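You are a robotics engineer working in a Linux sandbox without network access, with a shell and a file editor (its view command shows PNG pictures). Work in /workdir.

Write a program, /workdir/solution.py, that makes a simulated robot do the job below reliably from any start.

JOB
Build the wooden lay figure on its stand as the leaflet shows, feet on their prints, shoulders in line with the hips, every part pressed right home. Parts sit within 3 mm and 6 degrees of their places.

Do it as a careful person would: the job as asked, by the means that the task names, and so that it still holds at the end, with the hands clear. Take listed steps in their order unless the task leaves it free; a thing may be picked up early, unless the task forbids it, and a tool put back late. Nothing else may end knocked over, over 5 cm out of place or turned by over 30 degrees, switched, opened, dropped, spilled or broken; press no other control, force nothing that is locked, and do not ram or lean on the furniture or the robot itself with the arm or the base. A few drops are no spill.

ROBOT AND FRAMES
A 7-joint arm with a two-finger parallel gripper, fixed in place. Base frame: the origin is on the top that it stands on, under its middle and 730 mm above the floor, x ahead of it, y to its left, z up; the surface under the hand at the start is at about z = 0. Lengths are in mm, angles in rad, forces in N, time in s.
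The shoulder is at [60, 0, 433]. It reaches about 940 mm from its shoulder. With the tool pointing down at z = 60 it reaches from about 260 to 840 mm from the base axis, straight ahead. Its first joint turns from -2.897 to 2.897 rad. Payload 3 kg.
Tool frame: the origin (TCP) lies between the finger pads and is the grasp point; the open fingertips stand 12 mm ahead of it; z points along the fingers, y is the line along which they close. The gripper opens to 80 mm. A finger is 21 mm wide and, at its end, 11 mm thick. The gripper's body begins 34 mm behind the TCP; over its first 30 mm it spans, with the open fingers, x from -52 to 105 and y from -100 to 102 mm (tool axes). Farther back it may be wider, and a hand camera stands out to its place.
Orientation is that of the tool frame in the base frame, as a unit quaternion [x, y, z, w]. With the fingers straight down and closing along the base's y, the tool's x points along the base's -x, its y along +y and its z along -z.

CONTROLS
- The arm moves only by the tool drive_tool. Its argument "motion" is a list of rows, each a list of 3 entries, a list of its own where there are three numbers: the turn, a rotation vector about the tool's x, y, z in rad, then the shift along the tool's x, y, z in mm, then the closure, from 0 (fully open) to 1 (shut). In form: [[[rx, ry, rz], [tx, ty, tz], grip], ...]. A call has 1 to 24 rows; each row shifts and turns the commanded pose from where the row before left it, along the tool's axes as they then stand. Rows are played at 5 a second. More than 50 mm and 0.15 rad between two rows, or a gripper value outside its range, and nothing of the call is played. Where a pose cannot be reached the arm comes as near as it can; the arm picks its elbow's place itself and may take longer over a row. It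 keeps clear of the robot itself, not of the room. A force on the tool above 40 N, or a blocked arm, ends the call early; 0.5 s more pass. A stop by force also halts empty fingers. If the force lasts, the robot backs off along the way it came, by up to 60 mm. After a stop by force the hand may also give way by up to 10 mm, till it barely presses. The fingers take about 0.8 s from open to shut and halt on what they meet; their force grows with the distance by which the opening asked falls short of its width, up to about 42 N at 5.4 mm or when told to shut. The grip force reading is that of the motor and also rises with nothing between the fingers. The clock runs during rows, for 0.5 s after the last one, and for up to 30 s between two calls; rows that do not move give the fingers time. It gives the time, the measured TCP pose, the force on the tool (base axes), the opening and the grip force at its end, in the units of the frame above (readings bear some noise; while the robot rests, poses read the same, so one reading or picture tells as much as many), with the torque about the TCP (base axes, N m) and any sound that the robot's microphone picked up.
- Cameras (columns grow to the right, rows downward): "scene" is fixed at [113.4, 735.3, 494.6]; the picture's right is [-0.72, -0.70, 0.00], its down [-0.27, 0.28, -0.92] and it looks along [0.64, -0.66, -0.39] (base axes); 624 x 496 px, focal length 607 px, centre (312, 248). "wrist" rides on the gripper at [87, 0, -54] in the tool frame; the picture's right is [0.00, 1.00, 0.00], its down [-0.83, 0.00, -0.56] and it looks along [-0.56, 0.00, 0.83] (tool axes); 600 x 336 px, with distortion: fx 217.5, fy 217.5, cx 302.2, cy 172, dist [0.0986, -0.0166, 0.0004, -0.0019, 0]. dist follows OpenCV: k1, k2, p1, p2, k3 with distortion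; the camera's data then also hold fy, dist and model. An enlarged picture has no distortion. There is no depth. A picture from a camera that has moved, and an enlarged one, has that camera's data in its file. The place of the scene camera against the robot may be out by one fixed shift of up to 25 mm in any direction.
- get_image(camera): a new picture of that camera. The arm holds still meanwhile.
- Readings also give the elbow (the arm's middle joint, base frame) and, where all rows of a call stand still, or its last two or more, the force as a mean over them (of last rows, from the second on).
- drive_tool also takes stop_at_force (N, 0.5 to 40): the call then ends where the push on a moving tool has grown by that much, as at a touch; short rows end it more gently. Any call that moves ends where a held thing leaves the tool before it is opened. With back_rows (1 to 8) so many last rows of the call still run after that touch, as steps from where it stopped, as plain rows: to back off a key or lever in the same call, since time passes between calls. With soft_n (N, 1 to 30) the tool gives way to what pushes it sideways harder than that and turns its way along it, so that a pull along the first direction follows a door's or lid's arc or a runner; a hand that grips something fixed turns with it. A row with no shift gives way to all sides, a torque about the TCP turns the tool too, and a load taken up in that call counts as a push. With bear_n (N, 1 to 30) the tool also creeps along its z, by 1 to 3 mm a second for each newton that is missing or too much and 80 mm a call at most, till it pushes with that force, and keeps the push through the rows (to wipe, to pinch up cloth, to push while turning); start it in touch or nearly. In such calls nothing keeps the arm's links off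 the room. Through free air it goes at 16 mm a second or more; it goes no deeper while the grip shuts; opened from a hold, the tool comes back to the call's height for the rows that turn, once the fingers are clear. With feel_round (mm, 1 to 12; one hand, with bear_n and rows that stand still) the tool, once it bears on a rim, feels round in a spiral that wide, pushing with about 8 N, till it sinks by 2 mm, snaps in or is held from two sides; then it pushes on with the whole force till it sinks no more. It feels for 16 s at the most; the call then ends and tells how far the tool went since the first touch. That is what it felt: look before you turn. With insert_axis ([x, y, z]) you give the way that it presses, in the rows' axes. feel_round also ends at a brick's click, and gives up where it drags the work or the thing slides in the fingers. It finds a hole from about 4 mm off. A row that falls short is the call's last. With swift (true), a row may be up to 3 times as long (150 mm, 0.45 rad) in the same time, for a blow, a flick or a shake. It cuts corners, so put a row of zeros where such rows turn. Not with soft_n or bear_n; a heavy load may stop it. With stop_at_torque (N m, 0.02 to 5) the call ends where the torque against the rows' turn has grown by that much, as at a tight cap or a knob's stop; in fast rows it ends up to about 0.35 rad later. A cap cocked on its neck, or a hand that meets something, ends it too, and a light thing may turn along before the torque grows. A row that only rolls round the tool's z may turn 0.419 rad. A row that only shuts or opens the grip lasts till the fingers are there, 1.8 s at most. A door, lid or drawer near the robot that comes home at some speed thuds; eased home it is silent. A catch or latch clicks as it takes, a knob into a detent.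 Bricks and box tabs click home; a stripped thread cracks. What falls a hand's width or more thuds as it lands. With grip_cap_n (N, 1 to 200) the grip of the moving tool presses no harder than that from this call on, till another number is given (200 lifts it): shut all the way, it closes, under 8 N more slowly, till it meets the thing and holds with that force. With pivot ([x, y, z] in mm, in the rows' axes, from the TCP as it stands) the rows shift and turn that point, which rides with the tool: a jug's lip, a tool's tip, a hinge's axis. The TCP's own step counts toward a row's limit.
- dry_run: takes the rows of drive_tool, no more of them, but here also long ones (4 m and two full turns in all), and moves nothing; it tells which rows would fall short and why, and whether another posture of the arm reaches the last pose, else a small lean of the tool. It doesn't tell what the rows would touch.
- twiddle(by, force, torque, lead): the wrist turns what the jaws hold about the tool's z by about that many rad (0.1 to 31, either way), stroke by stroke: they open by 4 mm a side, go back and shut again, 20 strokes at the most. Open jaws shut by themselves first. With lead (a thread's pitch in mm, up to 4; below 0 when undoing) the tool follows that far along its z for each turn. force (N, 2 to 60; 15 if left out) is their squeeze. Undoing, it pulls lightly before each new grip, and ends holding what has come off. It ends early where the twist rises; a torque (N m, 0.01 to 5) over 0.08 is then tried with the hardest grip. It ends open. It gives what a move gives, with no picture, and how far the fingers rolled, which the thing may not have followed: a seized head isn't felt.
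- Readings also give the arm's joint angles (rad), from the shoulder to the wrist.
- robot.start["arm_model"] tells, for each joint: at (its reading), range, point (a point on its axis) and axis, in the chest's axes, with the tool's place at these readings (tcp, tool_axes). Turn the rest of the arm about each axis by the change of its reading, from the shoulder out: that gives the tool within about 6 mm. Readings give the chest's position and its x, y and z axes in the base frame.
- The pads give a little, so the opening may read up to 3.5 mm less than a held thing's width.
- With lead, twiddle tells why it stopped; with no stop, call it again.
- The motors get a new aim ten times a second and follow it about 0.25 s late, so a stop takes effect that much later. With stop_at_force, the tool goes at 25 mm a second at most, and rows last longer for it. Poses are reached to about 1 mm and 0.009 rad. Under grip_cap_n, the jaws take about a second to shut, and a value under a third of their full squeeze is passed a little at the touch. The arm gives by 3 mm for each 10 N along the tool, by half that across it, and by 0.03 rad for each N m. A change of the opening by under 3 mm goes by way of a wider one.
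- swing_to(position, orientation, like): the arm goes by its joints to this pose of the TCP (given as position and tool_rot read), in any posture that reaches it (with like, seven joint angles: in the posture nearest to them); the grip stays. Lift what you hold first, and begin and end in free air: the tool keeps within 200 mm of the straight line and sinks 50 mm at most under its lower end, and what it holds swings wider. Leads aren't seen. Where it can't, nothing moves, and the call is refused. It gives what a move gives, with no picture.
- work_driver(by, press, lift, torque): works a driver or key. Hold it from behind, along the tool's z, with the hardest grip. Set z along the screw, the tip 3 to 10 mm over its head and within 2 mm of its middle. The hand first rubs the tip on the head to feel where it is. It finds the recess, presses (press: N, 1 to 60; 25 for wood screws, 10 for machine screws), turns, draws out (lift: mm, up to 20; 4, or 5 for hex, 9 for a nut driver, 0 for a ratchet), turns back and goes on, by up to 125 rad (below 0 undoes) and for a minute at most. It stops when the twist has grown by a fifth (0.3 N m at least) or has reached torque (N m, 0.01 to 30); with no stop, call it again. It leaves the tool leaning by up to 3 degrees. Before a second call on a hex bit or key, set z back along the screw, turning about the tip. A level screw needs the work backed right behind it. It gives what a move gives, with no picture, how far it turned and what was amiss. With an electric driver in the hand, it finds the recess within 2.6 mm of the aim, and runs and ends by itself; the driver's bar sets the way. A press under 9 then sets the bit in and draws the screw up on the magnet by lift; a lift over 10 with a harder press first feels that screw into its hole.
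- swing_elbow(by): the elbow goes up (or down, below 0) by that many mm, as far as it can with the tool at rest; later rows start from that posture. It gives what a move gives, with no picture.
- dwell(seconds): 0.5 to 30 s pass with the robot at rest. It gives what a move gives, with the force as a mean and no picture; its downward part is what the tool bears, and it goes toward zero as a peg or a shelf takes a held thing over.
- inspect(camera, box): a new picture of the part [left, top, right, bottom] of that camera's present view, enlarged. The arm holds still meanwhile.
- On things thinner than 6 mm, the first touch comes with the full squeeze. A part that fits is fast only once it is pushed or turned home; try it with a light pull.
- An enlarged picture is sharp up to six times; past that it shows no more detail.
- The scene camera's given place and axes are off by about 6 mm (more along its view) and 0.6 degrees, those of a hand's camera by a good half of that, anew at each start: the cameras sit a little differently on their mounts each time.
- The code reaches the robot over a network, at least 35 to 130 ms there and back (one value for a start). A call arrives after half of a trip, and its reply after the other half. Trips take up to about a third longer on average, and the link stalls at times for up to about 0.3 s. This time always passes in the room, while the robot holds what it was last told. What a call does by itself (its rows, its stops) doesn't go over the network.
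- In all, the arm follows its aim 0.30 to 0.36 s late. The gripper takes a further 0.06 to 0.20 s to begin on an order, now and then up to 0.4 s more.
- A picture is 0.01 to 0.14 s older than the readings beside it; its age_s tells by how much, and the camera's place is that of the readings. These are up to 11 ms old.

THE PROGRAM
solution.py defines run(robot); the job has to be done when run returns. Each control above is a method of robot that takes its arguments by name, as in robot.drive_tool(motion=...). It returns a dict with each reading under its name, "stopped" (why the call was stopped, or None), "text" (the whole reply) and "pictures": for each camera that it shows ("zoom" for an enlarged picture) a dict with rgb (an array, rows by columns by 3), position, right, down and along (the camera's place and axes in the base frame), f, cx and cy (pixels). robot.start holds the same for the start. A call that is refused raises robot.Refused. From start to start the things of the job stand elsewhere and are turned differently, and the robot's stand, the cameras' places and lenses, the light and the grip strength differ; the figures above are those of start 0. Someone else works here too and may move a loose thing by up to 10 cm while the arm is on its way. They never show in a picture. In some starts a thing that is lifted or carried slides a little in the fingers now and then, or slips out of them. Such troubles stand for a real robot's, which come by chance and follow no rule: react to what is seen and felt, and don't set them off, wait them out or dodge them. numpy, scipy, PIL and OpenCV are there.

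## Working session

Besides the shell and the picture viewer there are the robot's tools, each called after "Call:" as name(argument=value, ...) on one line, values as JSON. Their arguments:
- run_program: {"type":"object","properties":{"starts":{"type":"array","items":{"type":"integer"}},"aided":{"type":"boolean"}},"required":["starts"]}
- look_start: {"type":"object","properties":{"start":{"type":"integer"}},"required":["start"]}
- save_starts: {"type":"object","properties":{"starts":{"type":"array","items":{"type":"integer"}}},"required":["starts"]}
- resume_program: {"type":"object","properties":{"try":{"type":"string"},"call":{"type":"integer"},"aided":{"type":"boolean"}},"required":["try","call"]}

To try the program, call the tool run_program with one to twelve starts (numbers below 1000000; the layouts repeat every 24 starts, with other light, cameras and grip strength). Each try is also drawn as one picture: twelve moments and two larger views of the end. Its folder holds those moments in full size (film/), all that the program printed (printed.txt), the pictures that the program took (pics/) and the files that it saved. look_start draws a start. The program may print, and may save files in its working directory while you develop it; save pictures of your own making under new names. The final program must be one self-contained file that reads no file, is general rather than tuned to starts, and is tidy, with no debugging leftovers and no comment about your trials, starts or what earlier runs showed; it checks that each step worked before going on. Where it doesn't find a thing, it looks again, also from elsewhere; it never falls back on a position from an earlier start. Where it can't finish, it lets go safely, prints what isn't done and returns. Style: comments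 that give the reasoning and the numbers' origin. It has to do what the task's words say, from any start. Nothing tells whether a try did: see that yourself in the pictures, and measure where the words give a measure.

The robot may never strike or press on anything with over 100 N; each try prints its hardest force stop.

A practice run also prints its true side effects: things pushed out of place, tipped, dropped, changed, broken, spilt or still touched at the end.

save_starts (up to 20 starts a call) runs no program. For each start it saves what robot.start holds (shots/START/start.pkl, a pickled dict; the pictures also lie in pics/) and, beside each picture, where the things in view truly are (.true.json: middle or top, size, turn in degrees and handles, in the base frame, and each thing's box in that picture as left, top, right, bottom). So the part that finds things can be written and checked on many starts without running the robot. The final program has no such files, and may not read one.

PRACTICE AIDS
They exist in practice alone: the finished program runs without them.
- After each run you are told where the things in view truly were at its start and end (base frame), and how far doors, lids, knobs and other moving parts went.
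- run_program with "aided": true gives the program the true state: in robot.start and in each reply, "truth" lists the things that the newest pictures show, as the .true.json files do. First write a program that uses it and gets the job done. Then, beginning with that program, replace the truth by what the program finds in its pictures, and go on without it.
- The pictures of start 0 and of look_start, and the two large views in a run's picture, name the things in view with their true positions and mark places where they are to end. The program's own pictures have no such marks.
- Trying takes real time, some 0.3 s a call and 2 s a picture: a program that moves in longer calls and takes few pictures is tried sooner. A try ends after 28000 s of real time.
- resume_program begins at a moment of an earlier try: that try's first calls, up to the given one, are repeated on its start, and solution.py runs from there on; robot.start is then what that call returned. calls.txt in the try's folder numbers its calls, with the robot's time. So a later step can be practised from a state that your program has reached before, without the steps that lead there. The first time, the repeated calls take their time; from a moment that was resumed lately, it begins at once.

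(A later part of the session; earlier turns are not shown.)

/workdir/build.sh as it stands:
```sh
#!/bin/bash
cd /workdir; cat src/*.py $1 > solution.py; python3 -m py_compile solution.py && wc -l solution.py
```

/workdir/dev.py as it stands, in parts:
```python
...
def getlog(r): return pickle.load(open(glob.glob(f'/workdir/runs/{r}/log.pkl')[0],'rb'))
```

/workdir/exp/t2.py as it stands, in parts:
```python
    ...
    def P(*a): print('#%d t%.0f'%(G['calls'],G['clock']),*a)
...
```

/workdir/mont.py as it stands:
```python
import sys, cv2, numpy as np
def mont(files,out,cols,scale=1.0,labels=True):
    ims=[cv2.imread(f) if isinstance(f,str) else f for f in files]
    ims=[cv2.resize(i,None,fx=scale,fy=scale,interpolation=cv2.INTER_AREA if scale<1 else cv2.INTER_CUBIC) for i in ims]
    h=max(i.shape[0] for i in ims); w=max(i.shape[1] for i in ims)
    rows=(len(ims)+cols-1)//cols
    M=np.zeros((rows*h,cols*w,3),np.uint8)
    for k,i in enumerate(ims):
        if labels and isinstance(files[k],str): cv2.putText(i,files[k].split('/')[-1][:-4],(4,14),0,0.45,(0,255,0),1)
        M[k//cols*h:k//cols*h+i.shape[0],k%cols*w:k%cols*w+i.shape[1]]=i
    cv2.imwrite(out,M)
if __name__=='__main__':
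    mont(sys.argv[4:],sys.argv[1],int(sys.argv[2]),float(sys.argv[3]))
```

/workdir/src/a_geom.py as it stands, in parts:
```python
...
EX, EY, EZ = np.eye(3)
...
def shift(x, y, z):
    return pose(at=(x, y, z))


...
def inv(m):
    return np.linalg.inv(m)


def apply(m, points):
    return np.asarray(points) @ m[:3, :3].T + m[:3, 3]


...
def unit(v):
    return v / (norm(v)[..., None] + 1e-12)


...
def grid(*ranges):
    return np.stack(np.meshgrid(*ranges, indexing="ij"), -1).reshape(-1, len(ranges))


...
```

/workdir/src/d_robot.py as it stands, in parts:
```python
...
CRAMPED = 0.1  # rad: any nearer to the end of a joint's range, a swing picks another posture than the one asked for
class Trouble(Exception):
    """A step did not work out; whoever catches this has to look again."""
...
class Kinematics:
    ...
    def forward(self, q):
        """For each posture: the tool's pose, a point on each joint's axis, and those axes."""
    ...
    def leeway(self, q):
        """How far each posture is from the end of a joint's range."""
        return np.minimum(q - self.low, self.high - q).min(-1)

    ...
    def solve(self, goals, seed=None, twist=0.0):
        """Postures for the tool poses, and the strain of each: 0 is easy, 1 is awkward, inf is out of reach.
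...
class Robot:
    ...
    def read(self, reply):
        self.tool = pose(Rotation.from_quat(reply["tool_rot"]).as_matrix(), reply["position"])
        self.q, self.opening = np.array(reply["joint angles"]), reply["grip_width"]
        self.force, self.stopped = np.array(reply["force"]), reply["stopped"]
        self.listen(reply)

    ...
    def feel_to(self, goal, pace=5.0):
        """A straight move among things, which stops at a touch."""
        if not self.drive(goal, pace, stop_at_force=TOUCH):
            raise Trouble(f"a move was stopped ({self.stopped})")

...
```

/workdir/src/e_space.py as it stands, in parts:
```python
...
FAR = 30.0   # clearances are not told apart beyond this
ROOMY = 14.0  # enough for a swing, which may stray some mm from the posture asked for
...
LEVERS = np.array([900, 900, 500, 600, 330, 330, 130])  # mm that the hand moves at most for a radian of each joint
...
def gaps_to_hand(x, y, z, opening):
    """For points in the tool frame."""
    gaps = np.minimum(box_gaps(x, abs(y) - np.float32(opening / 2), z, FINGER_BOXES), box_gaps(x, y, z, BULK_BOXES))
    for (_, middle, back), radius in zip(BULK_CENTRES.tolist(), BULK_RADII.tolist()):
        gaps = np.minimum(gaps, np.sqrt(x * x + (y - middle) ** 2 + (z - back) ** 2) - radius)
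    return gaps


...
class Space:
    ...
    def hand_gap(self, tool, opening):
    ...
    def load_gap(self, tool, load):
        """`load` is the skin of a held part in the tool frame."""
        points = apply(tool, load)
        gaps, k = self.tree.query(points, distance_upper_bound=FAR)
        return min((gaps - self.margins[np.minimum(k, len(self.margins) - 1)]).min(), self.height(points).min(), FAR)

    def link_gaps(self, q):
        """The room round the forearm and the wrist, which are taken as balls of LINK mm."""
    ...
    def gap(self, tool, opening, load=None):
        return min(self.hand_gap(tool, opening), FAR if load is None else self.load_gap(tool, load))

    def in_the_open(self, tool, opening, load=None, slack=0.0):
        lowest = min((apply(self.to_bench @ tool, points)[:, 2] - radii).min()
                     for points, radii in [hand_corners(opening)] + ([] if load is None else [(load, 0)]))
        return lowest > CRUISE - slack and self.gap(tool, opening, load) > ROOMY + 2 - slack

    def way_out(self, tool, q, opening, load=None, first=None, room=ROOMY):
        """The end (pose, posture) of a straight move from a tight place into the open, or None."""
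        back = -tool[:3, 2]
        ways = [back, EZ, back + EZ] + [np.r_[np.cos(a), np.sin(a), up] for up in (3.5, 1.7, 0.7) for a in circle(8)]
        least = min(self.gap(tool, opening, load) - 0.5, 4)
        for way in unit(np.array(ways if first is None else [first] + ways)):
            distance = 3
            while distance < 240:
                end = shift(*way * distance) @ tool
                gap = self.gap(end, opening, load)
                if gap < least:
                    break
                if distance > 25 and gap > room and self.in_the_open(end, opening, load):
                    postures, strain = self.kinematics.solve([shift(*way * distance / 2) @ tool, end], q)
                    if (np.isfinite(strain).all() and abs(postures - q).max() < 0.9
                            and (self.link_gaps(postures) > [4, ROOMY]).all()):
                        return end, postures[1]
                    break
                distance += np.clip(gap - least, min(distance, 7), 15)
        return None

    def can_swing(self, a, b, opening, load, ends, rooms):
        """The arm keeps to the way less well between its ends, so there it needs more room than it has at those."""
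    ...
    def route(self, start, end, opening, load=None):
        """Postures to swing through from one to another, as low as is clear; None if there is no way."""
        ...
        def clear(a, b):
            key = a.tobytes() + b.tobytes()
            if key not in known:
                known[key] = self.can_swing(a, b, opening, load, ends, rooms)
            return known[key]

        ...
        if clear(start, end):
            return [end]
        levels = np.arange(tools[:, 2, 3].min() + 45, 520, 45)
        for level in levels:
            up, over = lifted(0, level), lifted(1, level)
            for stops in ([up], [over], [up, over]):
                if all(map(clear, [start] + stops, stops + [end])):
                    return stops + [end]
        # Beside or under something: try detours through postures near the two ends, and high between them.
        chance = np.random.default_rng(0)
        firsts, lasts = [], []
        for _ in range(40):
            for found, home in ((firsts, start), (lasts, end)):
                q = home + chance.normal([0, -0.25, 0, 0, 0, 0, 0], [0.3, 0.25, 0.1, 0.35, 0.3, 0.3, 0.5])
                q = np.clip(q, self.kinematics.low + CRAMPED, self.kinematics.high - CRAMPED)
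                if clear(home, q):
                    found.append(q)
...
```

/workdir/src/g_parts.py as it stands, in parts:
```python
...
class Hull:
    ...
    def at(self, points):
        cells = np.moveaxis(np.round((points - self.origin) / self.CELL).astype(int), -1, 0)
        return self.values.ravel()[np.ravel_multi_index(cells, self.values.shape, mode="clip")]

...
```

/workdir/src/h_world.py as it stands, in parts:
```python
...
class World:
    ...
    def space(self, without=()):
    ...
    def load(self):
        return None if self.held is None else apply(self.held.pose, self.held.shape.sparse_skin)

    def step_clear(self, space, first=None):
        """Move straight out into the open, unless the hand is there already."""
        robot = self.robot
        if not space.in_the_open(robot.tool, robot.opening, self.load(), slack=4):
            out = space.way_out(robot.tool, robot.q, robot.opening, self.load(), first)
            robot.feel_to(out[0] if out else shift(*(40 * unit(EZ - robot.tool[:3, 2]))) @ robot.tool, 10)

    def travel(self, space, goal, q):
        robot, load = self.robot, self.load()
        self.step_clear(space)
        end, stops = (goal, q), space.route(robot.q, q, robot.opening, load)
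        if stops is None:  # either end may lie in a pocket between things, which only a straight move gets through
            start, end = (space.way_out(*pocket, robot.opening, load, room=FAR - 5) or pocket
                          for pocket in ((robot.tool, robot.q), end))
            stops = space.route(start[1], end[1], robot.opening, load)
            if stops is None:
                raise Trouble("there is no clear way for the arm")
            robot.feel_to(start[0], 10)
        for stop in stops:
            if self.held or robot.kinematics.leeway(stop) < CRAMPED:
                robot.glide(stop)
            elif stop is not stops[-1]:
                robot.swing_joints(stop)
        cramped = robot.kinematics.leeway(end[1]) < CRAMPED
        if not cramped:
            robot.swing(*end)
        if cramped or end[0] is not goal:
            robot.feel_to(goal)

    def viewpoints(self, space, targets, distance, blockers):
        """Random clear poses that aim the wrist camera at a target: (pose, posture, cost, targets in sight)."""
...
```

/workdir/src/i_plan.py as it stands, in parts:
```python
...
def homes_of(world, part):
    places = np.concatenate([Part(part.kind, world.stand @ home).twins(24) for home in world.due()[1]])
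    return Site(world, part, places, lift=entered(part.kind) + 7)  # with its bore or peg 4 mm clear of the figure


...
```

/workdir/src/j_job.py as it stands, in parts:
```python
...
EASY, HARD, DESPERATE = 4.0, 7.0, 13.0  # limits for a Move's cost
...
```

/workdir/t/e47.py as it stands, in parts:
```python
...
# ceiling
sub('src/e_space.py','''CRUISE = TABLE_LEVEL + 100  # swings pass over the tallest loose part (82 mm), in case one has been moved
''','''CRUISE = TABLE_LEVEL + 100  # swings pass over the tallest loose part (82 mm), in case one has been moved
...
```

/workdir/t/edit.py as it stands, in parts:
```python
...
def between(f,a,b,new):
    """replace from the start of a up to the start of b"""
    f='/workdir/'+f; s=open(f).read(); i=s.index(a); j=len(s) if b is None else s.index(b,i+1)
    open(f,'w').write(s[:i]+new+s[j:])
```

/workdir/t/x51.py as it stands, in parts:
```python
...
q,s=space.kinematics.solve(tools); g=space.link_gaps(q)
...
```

```bash
cd /workdir && grep -v '^$' runs/047_start128/printed.txt | tail -32 | cut -c1-200; sed -n 605,640p runs/047_start128/calls.txt | tr '\n' ';'; cat > t/q5.py <<'E'
from t.ev import *
D=getlog('047_start128')
for e in D['ev']:
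    if e[0]!='truth' and e[1]>=584: print(e[0],e[1],np.round(e[2]['q'],2),np.round(e[2]['tool'][:3,3]),np.round(e[2]['tool'][:3,2],2))
w,V=at('047_start128',629,'trouble'); K=w.robot.kinematics; print(K.low,K.high)
sp=w.space(); print(sp.link_gaps(w.robot.q[None]),sp.gap(w.robot.tool,w.robot.opening,w.load()),K.leeway(w.robot.q))
E
./py t/q5.py | awk '!s[$0]++'
```

```text
#609 t1108   judge base 0.59 neck 0.86/73 [-0.2 -0.2 -0.2] 0.3 
#609 t1108   HOME neck 12 open 0
#609 t1108   TRUE piece[ -0.2  -0.6 242.3] y-82.0 t0.0
#609 t1108 FETCH head [426. 120.  26.] cost 1.0 w25 c-3,2 t10>12 skew 0 to [530. 151. 274.]
#621 t1145   refit 0.88 [ 0.2  0.3 -0.3]
#627 t1159   lifted w 23.2
#629 t1159   measure 0.83 slide [-0.8  0.   0.5] [-0.1  1.2  0.1] w 23.2 
#629 t1159   mount cost 0.0 tilt 11
#629 t1159 TROUBLE
Setback: there is no clear way for the arm.
#629 t1159 TROUBLE
Setback: there is no place to look from.
#629 t1159 TROUBLE
Setback: there is no place to look from.
#629 t1159 TROUBLE
Setback: there is no place to look from.
#629 t1159 TROUBLE
Setback: there is no place to look from.
#629 t1159 TROUBLE
Setback: there is no place to look from.
#629 t1159 TROUBLE
Setback: there is no place to look from.
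#629 t1159 TROUBLE
Setback: there is no place to look from.
#629 t1159 TROUBLE
Setback: there is no place to look from.
#629 t1159 TROUBLE
Setback: there is no place to look from.
#629 t1159   PARK
#631 t1196     . drive_tool stopped in row 5: the force on the tool changed by F [0.8, 0.1, 0.6] w 23.3 []
Not done: head not on the figure.
#638 t1217 END built 12 setbacks 10 open 0 cpu 766
605 1103.5 s drive_tool;606 1105.2 s drive_tool;607 1107.5 s drive_tool;608 1107.6 s inspect;609 1107.7 s inspect;610 1111.8 s drive_tool;611 1117.2 s drive_tool;612 1121.2 s drive_tool;613 1122.5 s swing_to;614 1126.4 s drive_tool;615 1127.3 s drive_tool;616 1129.7 s drive_tool;617 1135.9 s drive_tool;618 1138.6 s drive_tool;619 1138.7 s inspect;620 1144.6 s drive_tool;621 1144.7 s inspect;622 1146.8 s drive_tool;623 1148.0 s drive_tool;624 1149.1 s drive_tool;625 1150.8 s drive_tool;626 1152.2 s drive_tool;627 1158.6 s drive_tool;628 1158.7 s inspect;629 1158.8 s inspect;630 1194.3 s drive_tool;631 1196.0 s drive_tool;632 1197.6 s drive_tool;633 1202.3 s drive_tool;634 1209.7 s drive_tool;635 1212.0 s drive_tool;636 1214.6 s swing_to;637 1216.9 s drive_tool;638 1217.0 s inspect;refit 584 [ 0.52  0.66  0.1   2.38  0.    0.19 -2.54] [421. 274.  48.] [-0.1  0.  -1. ]
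measure 590 [ 0.52  0.41  0.1   2.47  0.03  0.34 -2.55] [419. 273. 127.] [-0.09 -0.01 -1.  ]
measure 599 [ 0.76  0.77 -0.14  1.59 -0.77  2.13 -0.59] [532. 158. 318.] [-0.27 -0.96  0.01]
measure 602 [ 0.76  0.82 -0.13  1.57 -0.75  2.11 -0.57] [533. 159. 292.] [-0.27 -0.96  0.  ]
judge 609 [ 0.78  0.92 -0.12  1.43 -0.74  2.14 -0.58] [541. 192. 274.] [-0.25 -0.97 -0.  ]
fetch 609 [ 0.78  0.92 -0.12  1.43 -0.74  2.14 -0.58] [541. 192. 274.] [-0.25 -0.97 -0.  ]
refit 621 [ 0.29  0.64 -0.07  2.68 -0.35 -0.37 -3.24] [424. 127.  57.] [ 0.14  0.12 -0.98]
measure 629 [ 0.    0.19  0.25  2.86 -0.51 -0.08 -3.08] [402. 149. 168.] [ 0.14  0.12 -0.98]
trouble 629 [ 0.    0.19  0.25  2.86 -0.51 -0.08 -3.08] [402. 149. 168.] [ 0.14  0.12 -0.98]
end 638 [-0.19 -0.2  -0.09  2.5   0.17  0.82 -2.44] [ 500. -108.  361.] [ 0.07  0.12 -0.99]
[-2.81 -1.68 -2.81  0.15 -2.81 -0.53 -3.6 ] [2.81 1.68 2.81 2.99 2.81 3.07 2.03]
[30.] 15.507843017578125 0.12287000000000026
```

```bash
cd /workdir && cat > t/q6.py <<'E'
from t.ev import *
from t.sim import *
import dev
w,V=at('047_start128',629,'trouble'); R=w.robot; K=R.kinematics; sp=w.space(); load=w.load()
T=K.forward(R.q[None])[0][0]; print('model',np.round((T-R.tool)[:3,3],1),sp.gap(T,R.opening,load),sp.hand_gap(T,R.opening),sp.load_gap(T,load))
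stop=homes_of(w,w.held).stop(inv(w.held.pose),25.3,limit=HARD,least=1.5); print(stop.laden[1],stop.laden[0][:3,3])
for d in ([0,0,20],[0,0,50],[0,0,100],[0,0,150],[-20,0,0],[0,20,0],[0,40,0],[0,-20,0],[20,0,0],[-20,20,20]):
    g=shift(*d)@R.tool; q,s=K.solve(g,R.q); print(d,'%.1f'%sp.gap(g,R.opening,load),np.round(q[0],2),s,sp.link_gaps(q))
t=time.time(); print(sp.route(R.q,stop.laden[1],R.opening,load),time.time()-t)
print(sp.way_out(R.tool,R.q,R.opening,load,room=FAR-5))
b=inv(R.tool); P=apply(b,sp.columns.T); g=gaps_to_hand(*P.T.astype(np.float32),R.opening)-sp.margins; k=g.argmin(); print(P[k],sp.columns[:,k],g[k],R.tool)
E
./py t/q6.py
```

```text
model [-0.6  0.3 -0.6] 15.365493774414062 15.365493774414062 30.0
[0.31 0.05 0.   2.23 0.01 1.05 0.04] [527.17 149.69 338.62]
[0, 0, 20] 21.2 [-0.44  0.12  0.71  2.89 -0.42 -0.01 -3.15] [inf] [30.]
[0, 0, 50] 30.0 [-1.81  0.09  2.16  2.92 -0.12  0.1  -3.37] [1.94] [30.]
[0, 0, 100] 30.0 [ 0.36 -0.25  0.08  2.92  0.22  0.31 -3.6 ] [0.85] [30.]
[0, 0, 150] 30.0 [ 0.28 -0.43  0.16  2.89  0.24  0.51 -3.6 ] [0.75] [30.]
[-20, 0, 0] 29.0 [ 0.12  0.16  0.15  2.92 -0.49 -0.12 -3.06] [1.37] [30.]
[0, 20, 0] 3.1 [ 0.12  0.19  0.2   2.84 -0.48 -0.07 -3.04] [1.15] [30.]
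[0, 40, 0] -4.9 [ 0.21  0.2   0.17  2.82 -0.46 -0.06 -3.  ] [1.06] [30.]
[0, -20, 0] 10.2 [-0.09  0.18  0.28  2.88 -0.53 -0.09 -3.11] [1.31] [30.]
[20, 0, 0] 3.5 [-0.06  0.22  0.3   2.81 -0.51 -0.05 -3.09] [1.07] [30.]
[-20, 20, 20] 26.5 [-0.29  0.09  0.64  2.92 -0.41 -0.03 -3.07] [inf] [30.]
None 3.5974843502044678
None
[ 62.53  46.69 -46.67] [471.98 146.08 225.36] 15.507835388183594 [[  0.76   0.63   0.14 401.5 ]
 [  0.62  -0.78   0.12 149.2 ]
 [  0.19  -0.    -0.98 168.  ]
 [  0.     0.     0.     1.  ]]
```

```bash
cd /workdir && cp -r src src_047 && python3 - <<'E'
from t.edit import *
s=open('src/e_space.py').read()
i=s.index("        # Beside or under something: try detours")
s=s[:i]+'''        # Beside or under something: grow detours of up to three legs from both ends, till two of them can be joined.
        chance, firsts, lasts = np.random.default_rng(0), [[start]], [[end]]
        for _ in range(150):
            for ways in (firsts, lasts):
                way = ways[chance.integers(len(ways))][:3]
                leg = chance.normal([0, -0.25, 0, 0, 0, 0, 0], [0.3, 0.25, 0.1, 0.35, 0.3, 0.3, 0.5])
                q = np.clip(way[-1] + chance.uniform(0.15, 1) * leg, self.kinematics.low + CRAMPED,
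                            self.kinematics.high - CRAMPED)
                if clear(way[-1], q):
                    ways.append(way + [q])
            for out, back in itertools.product(firsts[-2:], lasts[-2:]):
                for middle in ([], [(out[-1] + back[-1]) / 2 - [0, 0.3, 0, 0.2, 0, 0, 0]]):  # direct, or over the top
                    stops = out[-1:] + middle + back[-1:]
                    if all(map(clear, stops, stops[1:])):
                        return out[1:] + middle + back[::-1]
        return None
'''
open('src/e_space.py','w').write(s)
E
cat > t/q7.py <<'E'
from t.ev import *
from t.sim import *
import dev
w,V=at('047_start128',629,'trouble'); R=w.robot; K=R.kinematics; sp=w.space(); load=w.load()
stop=homes_of(w,w.held).stop(inv(w.held.pose),25.3,limit=HARD,least=1.5)
t=time.time(); r=sp.route(R.q,stop.laden[1],R.opening,load); print(np.array(r),time.time()-t)
if r: print(K.forward(np.array(r))[0][:,:3,3])
vp=w.viewpoints(sp,apply(w.bench,grid([-200,0,200],[-100,100],[0])),280,[])
for tool,q,_,_ in vp[:12]:
    t=time.time(); r=sp.route(R.q,q,R.opening,load); print(r and len(r),'%.1f'%(time.time()-t),end=' | ')
E
./py t/q7.py
```

```text
None 10.95192575454712
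None 9.8 | None 14.3 | None 13.7 | None 14.2 | None 10.2 | None 14.8 | None 11.5 | None 12.5 | None 11.4 | None 12.4 | None 11.2 | None 14.7 | 
```

```bash
cd /workdir && cat > t/q8.py <<'E'
from t.ev import *
from t.sim import *
import dev
w,V=at('047_start128',629,'trouble'); R=w.robot; K=R.kinematics; sp=w.space(); load=w.load()
rng=np.random.default_rng(0); ends=np.array([R.q,R.q+3]); rooms=np.array([12.,12.])
ok=0
for i in range(300):
    leg=rng.normal([0, -0.25, 0, 0, 0, 0, 0], [0.3, 0.25, 0.1, 0.35, 0.3, 0.3, 0.5])*rng.uniform(.15,1)
    q=np.clip(R.q+leg,K.low+CRAMPED,K.high-CRAMPED); ok+=sp.can_swing(R.q,q,R.opening,load,ends,rooms)
print(ok)
for lv in (45,90,135,180,225):
    q=K.solve(shift(0,0,lv)@R.tool,R.q)[0][0]; ch=q-R.q; q=R.q+ch/max(1,abs(ch[[0,2]]).max()/.4); P=np.linspace(R.q,q,9); T=K.forward(P)[0]
    print(lv,np.round([sp.gap(t,R.opening,load) for t in T]),np.round(12+.08*abs(P-R.q)@LEVERS),np.round(T[-1,:3,3]))
E
./py t/q8.py
```

```text
6
45 [15. 15. 15. 14. 14. 14. 14. 14. 14.] [12. 18. 24. 31. 37. 43. 49. 56. 62.] [403. 159. 182.]
90 [15. 18. 20. 20. 23. 30. 30. 30. 30.] [ 12.  25.  37.  50.  63.  76.  88. 101. 114.] [402. 149. 258.]
135 [15. 18. 17. 21. 30. 30. 30. 30. 30.] [ 12.  25.  39.  52.  65.  79.  92. 105. 119.] [401. 149. 303.]
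180 [15. 17. 14. 29. 30. 30. 30. 30. 30.] [ 12.  26.  41.  55.  69.  84.  98. 112. 127.] [401. 149. 348.]
225 [15. 15. 16. 30. 30. 30. 30. 30. 30.] [ 12.  28.  43.  59.  75.  91. 106. 122. 138.] [401. 149. 393.]
```

```bash
cd /workdir && grep -n "step_clear(\|way_out(" src/*.py | cut -c1-170; cp src/e_space.py v/e_space_tree.py; cat > t/q9.py <<'E'
from t.ev import *
from t.sim import *
import dev
w,V=at('047_start128',629,'trouble'); R=w.robot; K=R.kinematics; sp=w.space(); load=w.load()
stop=homes_of(w,w.held).stop(inv(w.held.pose),25.3,limit=HARD,least=1.5)
vp=w.viewpoints(sp,apply(w.bench,grid([-200,0,200],[-100,100],[0])),280,[])
for up in (30,45,60):
    q=R.q
    for z in np.arange(2,up+1,2): q=K.solve(shift(0,0,z)@R.tool,q)[0][0]
    print(up,np.round(q,2),np.round(K.forward(q[None])[0][0,:3,3]))
    for g in [stop.laden[1]]+[v[1] for v in vp[:5]]:
        t=time.time(); r=sp.route(q,g,R.opening,load); print(r and len(r),'%.1f'%(time.time()-t),end=' | ')
    print()
E
./py t/q9.py; cp src_047/e_space.py src/e_space.py; ./py t/q9.py
```

```text
src/e_space.py:103:    def way_out(self, tool, q, opening, load=None, first=None, room=ROOMY):
src/h_world.py:65:    def step_clear(self, space, first=None):
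src/h_world.py:69:            out = space.way_out(robot.tool, robot.q, robot.opening, self.load(), first)
src/h_world.py:74:        self.step_clear(space)
src/h_world.py:77:            start, end = (space.way_out(*pocket, robot.opening, load, room=FAR - 5) or pocket
src/h_world.py:121:        self.step_clear(space)
src/i_plan.py:105:                laden = self.space.way_out(lifted, q, width, load, outward(self.kind, self.places[k]))
src/i_plan.py:106:                empty = laden and self.space.plus(apply(self.places[k], self.shape.skin)).way_out(tool, q, opening)
src/i_plan.py:231:        if space.hand_gap(tools[k], 0) > 2 and (out := space.way_out(tools[k], postures[k], 0)):
src/j_job.py:73:                world.step_clear(space)
src/j_job.py:137:        world.step_clear(space)
src/j_job.py:201:        world.step_clear(world.space())
30 [-0.81  0.09  1.1   2.9  -0.31  0.03 -3.23] [402. 149. 198.]
8 5.8 | 8 4.1 | 7 6.5 | 5 3.2 | 5 1.6 | 5 1.7 | 
45 [-1.42  0.11  1.69  2.9  -0.4   0.09 -3.17] [402. 149. 212.]
6 4.8 | 6 3.3 | 6 5.2 | 5 3.7 | 6 1.9 | 4 2.5 | 
60 [-1.7   0.2   1.92  2.89 -0.59  0.18 -3.03] [402. 149. 228.]
6 13.9 | 8 10.3 | 8 13.8 | 5 5.3 | 7 5.9 | 4 4.2 | 
30 [-0.81  0.09  1.1   2.9  -0.31  0.03 -3.23] [402. 149. 198.]
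3 0.9 | 3 0.9 | 3 1.2 | 3 1.0 | 3 0.9 | 3 0.9 | 
45 [-1.42  0.11  1.69  2.9  -0.4   0.09 -3.17] [402. 149. 212.]
3 1.7 | 3 1.7 | 3 1.7 | 3 1.4 | 3 1.3 | 3 1.3 | 
60 [-1.7   0.2   1.92  2.89 -0.59  0.18 -3.03] [402. 149. 228.]
3 2.1 | 3 1.8 | 3 2.9 | 3 1.8 | 3 2.3 | 3 1.9 | 
```

```bash
cd /workdir && python3 - <<'E'
from t.edit import *
between('src/h_world.py','''    def step_clear(self, space, first=None):''','''        for stop in stops:''','''    def step_clear(self, space, room=0.0):
        """Move straight out into the open, unless the hand is there already and has that much room."""
        robot, hand = self.robot, (self.robot.opening, self.load())
        if not space.in_the_open(robot.tool, *hand, slack=4) or space.gap(robot.tool, *hand) < room:
            # Where no posture is found for any way, the arm is left to find one itself.
            out = (space.way_out(robot.tool, robot.q, *hand, room=room)
                   or space.way_out(robot.tool, None, *hand, room=room))
            robot.feel_to(out[0] if out else shift(*(40 * unit(EZ - robot.tool[:3, 2]))) @ robot.tool, 10)

    def travel(self, space, goal, q):
        robot, load = self.robot, self.load()
        self.step_clear(space)
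        end, stops = (goal, q), space.route(robot.q, q, robot.opening, load)
        if stops is None:  # either end may lie in a pocket between things, which only a straight move gets through
            self.step_clear(space, room=FAR - 5)
            end = space.way_out(*end, robot.opening, load, room=FAR - 5) or end
            stops = space.route(robot.q, end[1], robot.opening, load)
            if stops is None:
                raise Trouble("there is no clear way for the arm")
''')
sub('src/e_space.py','''    def way_out(self, tool, q, opening, load=None, first=None, room=ROOMY):
        """The end (pose, posture) of a straight move from a tight place into the open, or None."""''','''    def way_out(self, tool, q, opening, load=None, first=None, room=0.0):
        """The end (pose, posture) of a straight move into the open, or None. Without q, only the hand is considered."""''')
sub('src/e_space.py','''                if distance > 25 and gap > room and self.in_the_open(end, opening, load):
''','''                if distance > 25 and gap > room and self.in_the_open(end, opening, load):
                    if q is None:
                        return end, None
''')
E
sed -n '/def step_clear/,/def viewpoints/p' src/h_world.py; cat > t/q9.py <<'E'
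from t.ev import *
w,V=at('047_start128',629,'trouble'); R=w.robot; K=R.kinematics; sp=w.space(); load=w.load()
print(sp.way_out(R.tool,None,R.opening,load,room=25)[0][:3,3]-R.tool[:3,3])
E
./py t/q9.py; for s in 121 122 127; do ./show.sh 047_start$s 'FETCH|Setb|left|pop|PARK|lifted' 150 | grep -B3 -A3 -E "Setb|pop"; done | cut -c1-150 | head -70
```

```text
    def step_clear(self, space, room=0.0):
        """Move straight out into the open, unless the hand is there already and has that much room."""
        robot, hand = self.robot, (self.robot.opening, self.load())
        if not space.in_the_open(robot.tool, *hand, slack=4) or space.gap(robot.tool, *hand) < room:
            # Where no posture is found for any way, the arm is left to find one itself.
            out = (space.way_out(robot.tool, robot.q, *hand, room=room)
                   or space.way_out(robot.tool, None, *hand, room=room))
            robot.feel_to(out[0] if out else shift(*(40 * unit(EZ - robot.tool[:3, 2]))) @ robot.tool, 10)

    def travel(self, space, goal, q):
        robot, load = self.robot, self.load()
        self.step_clear(space)
        end, stops = (goal, q), space.route(robot.q, q, robot.opening, load)
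        if stops is None:  # either end may lie in a pocket between things, which only a straight move gets through
            self.step_clear(space, room=FAR - 5)
            end = space.way_out(*end, robot.opening, load, room=FAR - 5) or end
            stops = space.route(robot.q, end[1], robot.opening, load)
            if stops is None:
                raise Trouble("there is no clear way for the arm")
        for stop in stops:
            if self.held or robot.kinematics.leeway(stop) < CRAMPED:
                robot.glide(stop)
            elif stop is not stops[-1]:
                robot.swing_joints(stop)
        cramped = robot.kinematics.leeway(end[1]) < CRAMPED
        if not cramped:
            robot.swing(*end)
        if cramped or end[0] is not goal:
            robot.feel_to(goal)

    def viewpoints(self, space, targets, distance, blockers):
[-4.4  -3.66 30.27]
#60 t140   PARK
#89 t202 FETCH foot [271. 322.  24.] cost 0.8 w15 c0,8 t0>0 skew 0 to [491. 349.  29.]
#98 t250     . drive_tool stopped in row 7: the held thing left the tool; th F [-0.1, 0.4, -0.7] w 0.0 []
Setback: a move was stopped (stopped in row 7: the held thing left the tool; the commanded pose is now the measured one).
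#119 t280 FETCH foot [656. 588.  24.] cost 7.0 w5 c-6,8 t27>23 skew 14 to [491. 350.  29.]
#129 t331   lifted w 3.8
#153 t368 FETCH foot [257. 326.  24.] cost 0.8 w15 c0,8 t0>0 skew 0 to [470. 329.  28.]
--
#193 t428 FETCH shin [619. 525.  42.] cost 0.1 w18 c0,2 t11>11 skew 0 to [491. 350.  48.]
#202 t446   lifted w 16.6
#205 t449     . drive_tool stopped in row 10: the held thing left the tool; t F [-0.1, -0.1, 1.0] w 0.2 ['heard: thud']
Setback: a carry was stopped (stopped in row 10: the held thing left the tool; the commanded pose is now the measured one).
#232 t486 FETCH shin [611. 497.  42.] cost 0.1 w18 c0,2 t11>11 skew 0 to [491. 350.  48.]
#241 t514   lifted w 16.3
#262 t544 FETCH shin [400. 426.  42.] cost 0.1 w18 c0,2 t0>0 skew 0 to [470. 329.  48.]
#346 t624 FETCH chest [169. 303.  35.] cost 1.1 w34 c0,5 t35>34 skew 0 to [410. 410. 213.]
#358 t648   lifted w 31.2
#382 t677 FETCH arm [422. 204.  16.] cost 5.8 w15 c3,8 t13>15 skew 28 to [219. 372.  17.]
Setback: the arm is caught.
#430 t762 FETCH arm [415. 216.  15.] cost 4.4 w15 c0,8 t4>0 skew 14 to [286. 434.  17.]
#440 t804   lifted w 13.4
#442 t804   PARK
#491 t888 FETCH arm [240. 417.  16.] cost 5.4 w14 c-6,7 t2>90 skew 0 to [422. 423. 257.]
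#502 t930   lifted w 12.8
#504 t930   PARK
Setback: the arm needs another grip.
#549 t1004 FETCH arm [239. 418.  16.] cost 5.2 w13 c0,7 t2>89 skew 0 to [422. 423. 257.]
#561 t1048   lifted w 10.4
#591 t1092 FETCH arm [307. 189.  73.] cost 1.2 w18 c6,2 t22>23 skew 0 to [397. 399. 257.]
#110 t285   lifted w 13.2
#144 t327 FETCH shin [873. 235.  41.] cost 1.3 w18 c3,2 t35>34 skew 0 to [565. 101.  48.]
#155 t350   lifted w 16.5
#170 t371     . drive_tool stopped in row 14: the force on the tool changed b F [0.4, 0.2, -3.9] w 16.5 ['heard: snap, pop']
#180 t381 FETCH shin [586. 263.  41.] cost 0.0 w18 c0,2 t1>0 skew 0 to [593. 100.  48.]
#189 t398   lifted w 16.9
#225 t458 FETCH thigh [820. 140.  45.] cost 0.1 w23 c0,2 t12>11 skew 0 to [565. 100. 104.]
--
#296 t573 FETCH pelvis [282.  95.  26.] cost 1.5 w33 c0,7 t1>0 skew 0 to [580. 100. 168.]
#309 t600   lifted w 30.6
#334 t631 FETCH waist [442. -34.  21.] cost 1.7 w26 c0,8 t13>12 skew 0 to [580. 100. 196.]
Setback: the arm is no longer where it was.
#369 t686 FETCH waist [442. -34.  21.] cost 3.0 w5 c3,8 t1>0 skew 0 to [580. 100. 196.]
#380 t719   lifted w 3.8
#404 t749 FETCH chest [591.  -1.  35.] cost 0.9 w34 c-3,2 t11>12 skew 0 to [581. 100. 213.]
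--
#443 t814 FETCH arm [525.  29.  15.] cost 6.3 w13 c-6,8 t41>51 skew 0 to [598. 100. 258.]
#456 t850   lifted w 10.8
#485 t886 FETCH arm [352.  15.  72.] cost 1.3 w18 c6,2 t22>23 skew 0 to [562. 100. 258.]
Setback: the arm isn't as it was seen.
#532 t951 FETCH arm [352.  15.  73.] cost 1.4 w18 c-6,2 t22>23 skew 0 to [562. 100. 258.]
#542 t978   lifted w 16.6
#565 t1002 FETCH neck [473. 212.  22.] cost 0.7 w13 c0,5 t1>0 skew 0 to [580. 100. 257.]
```

```bash
cd /workdir && ./build.sh exp/t2.py
```

```text
2319 solution.py
```

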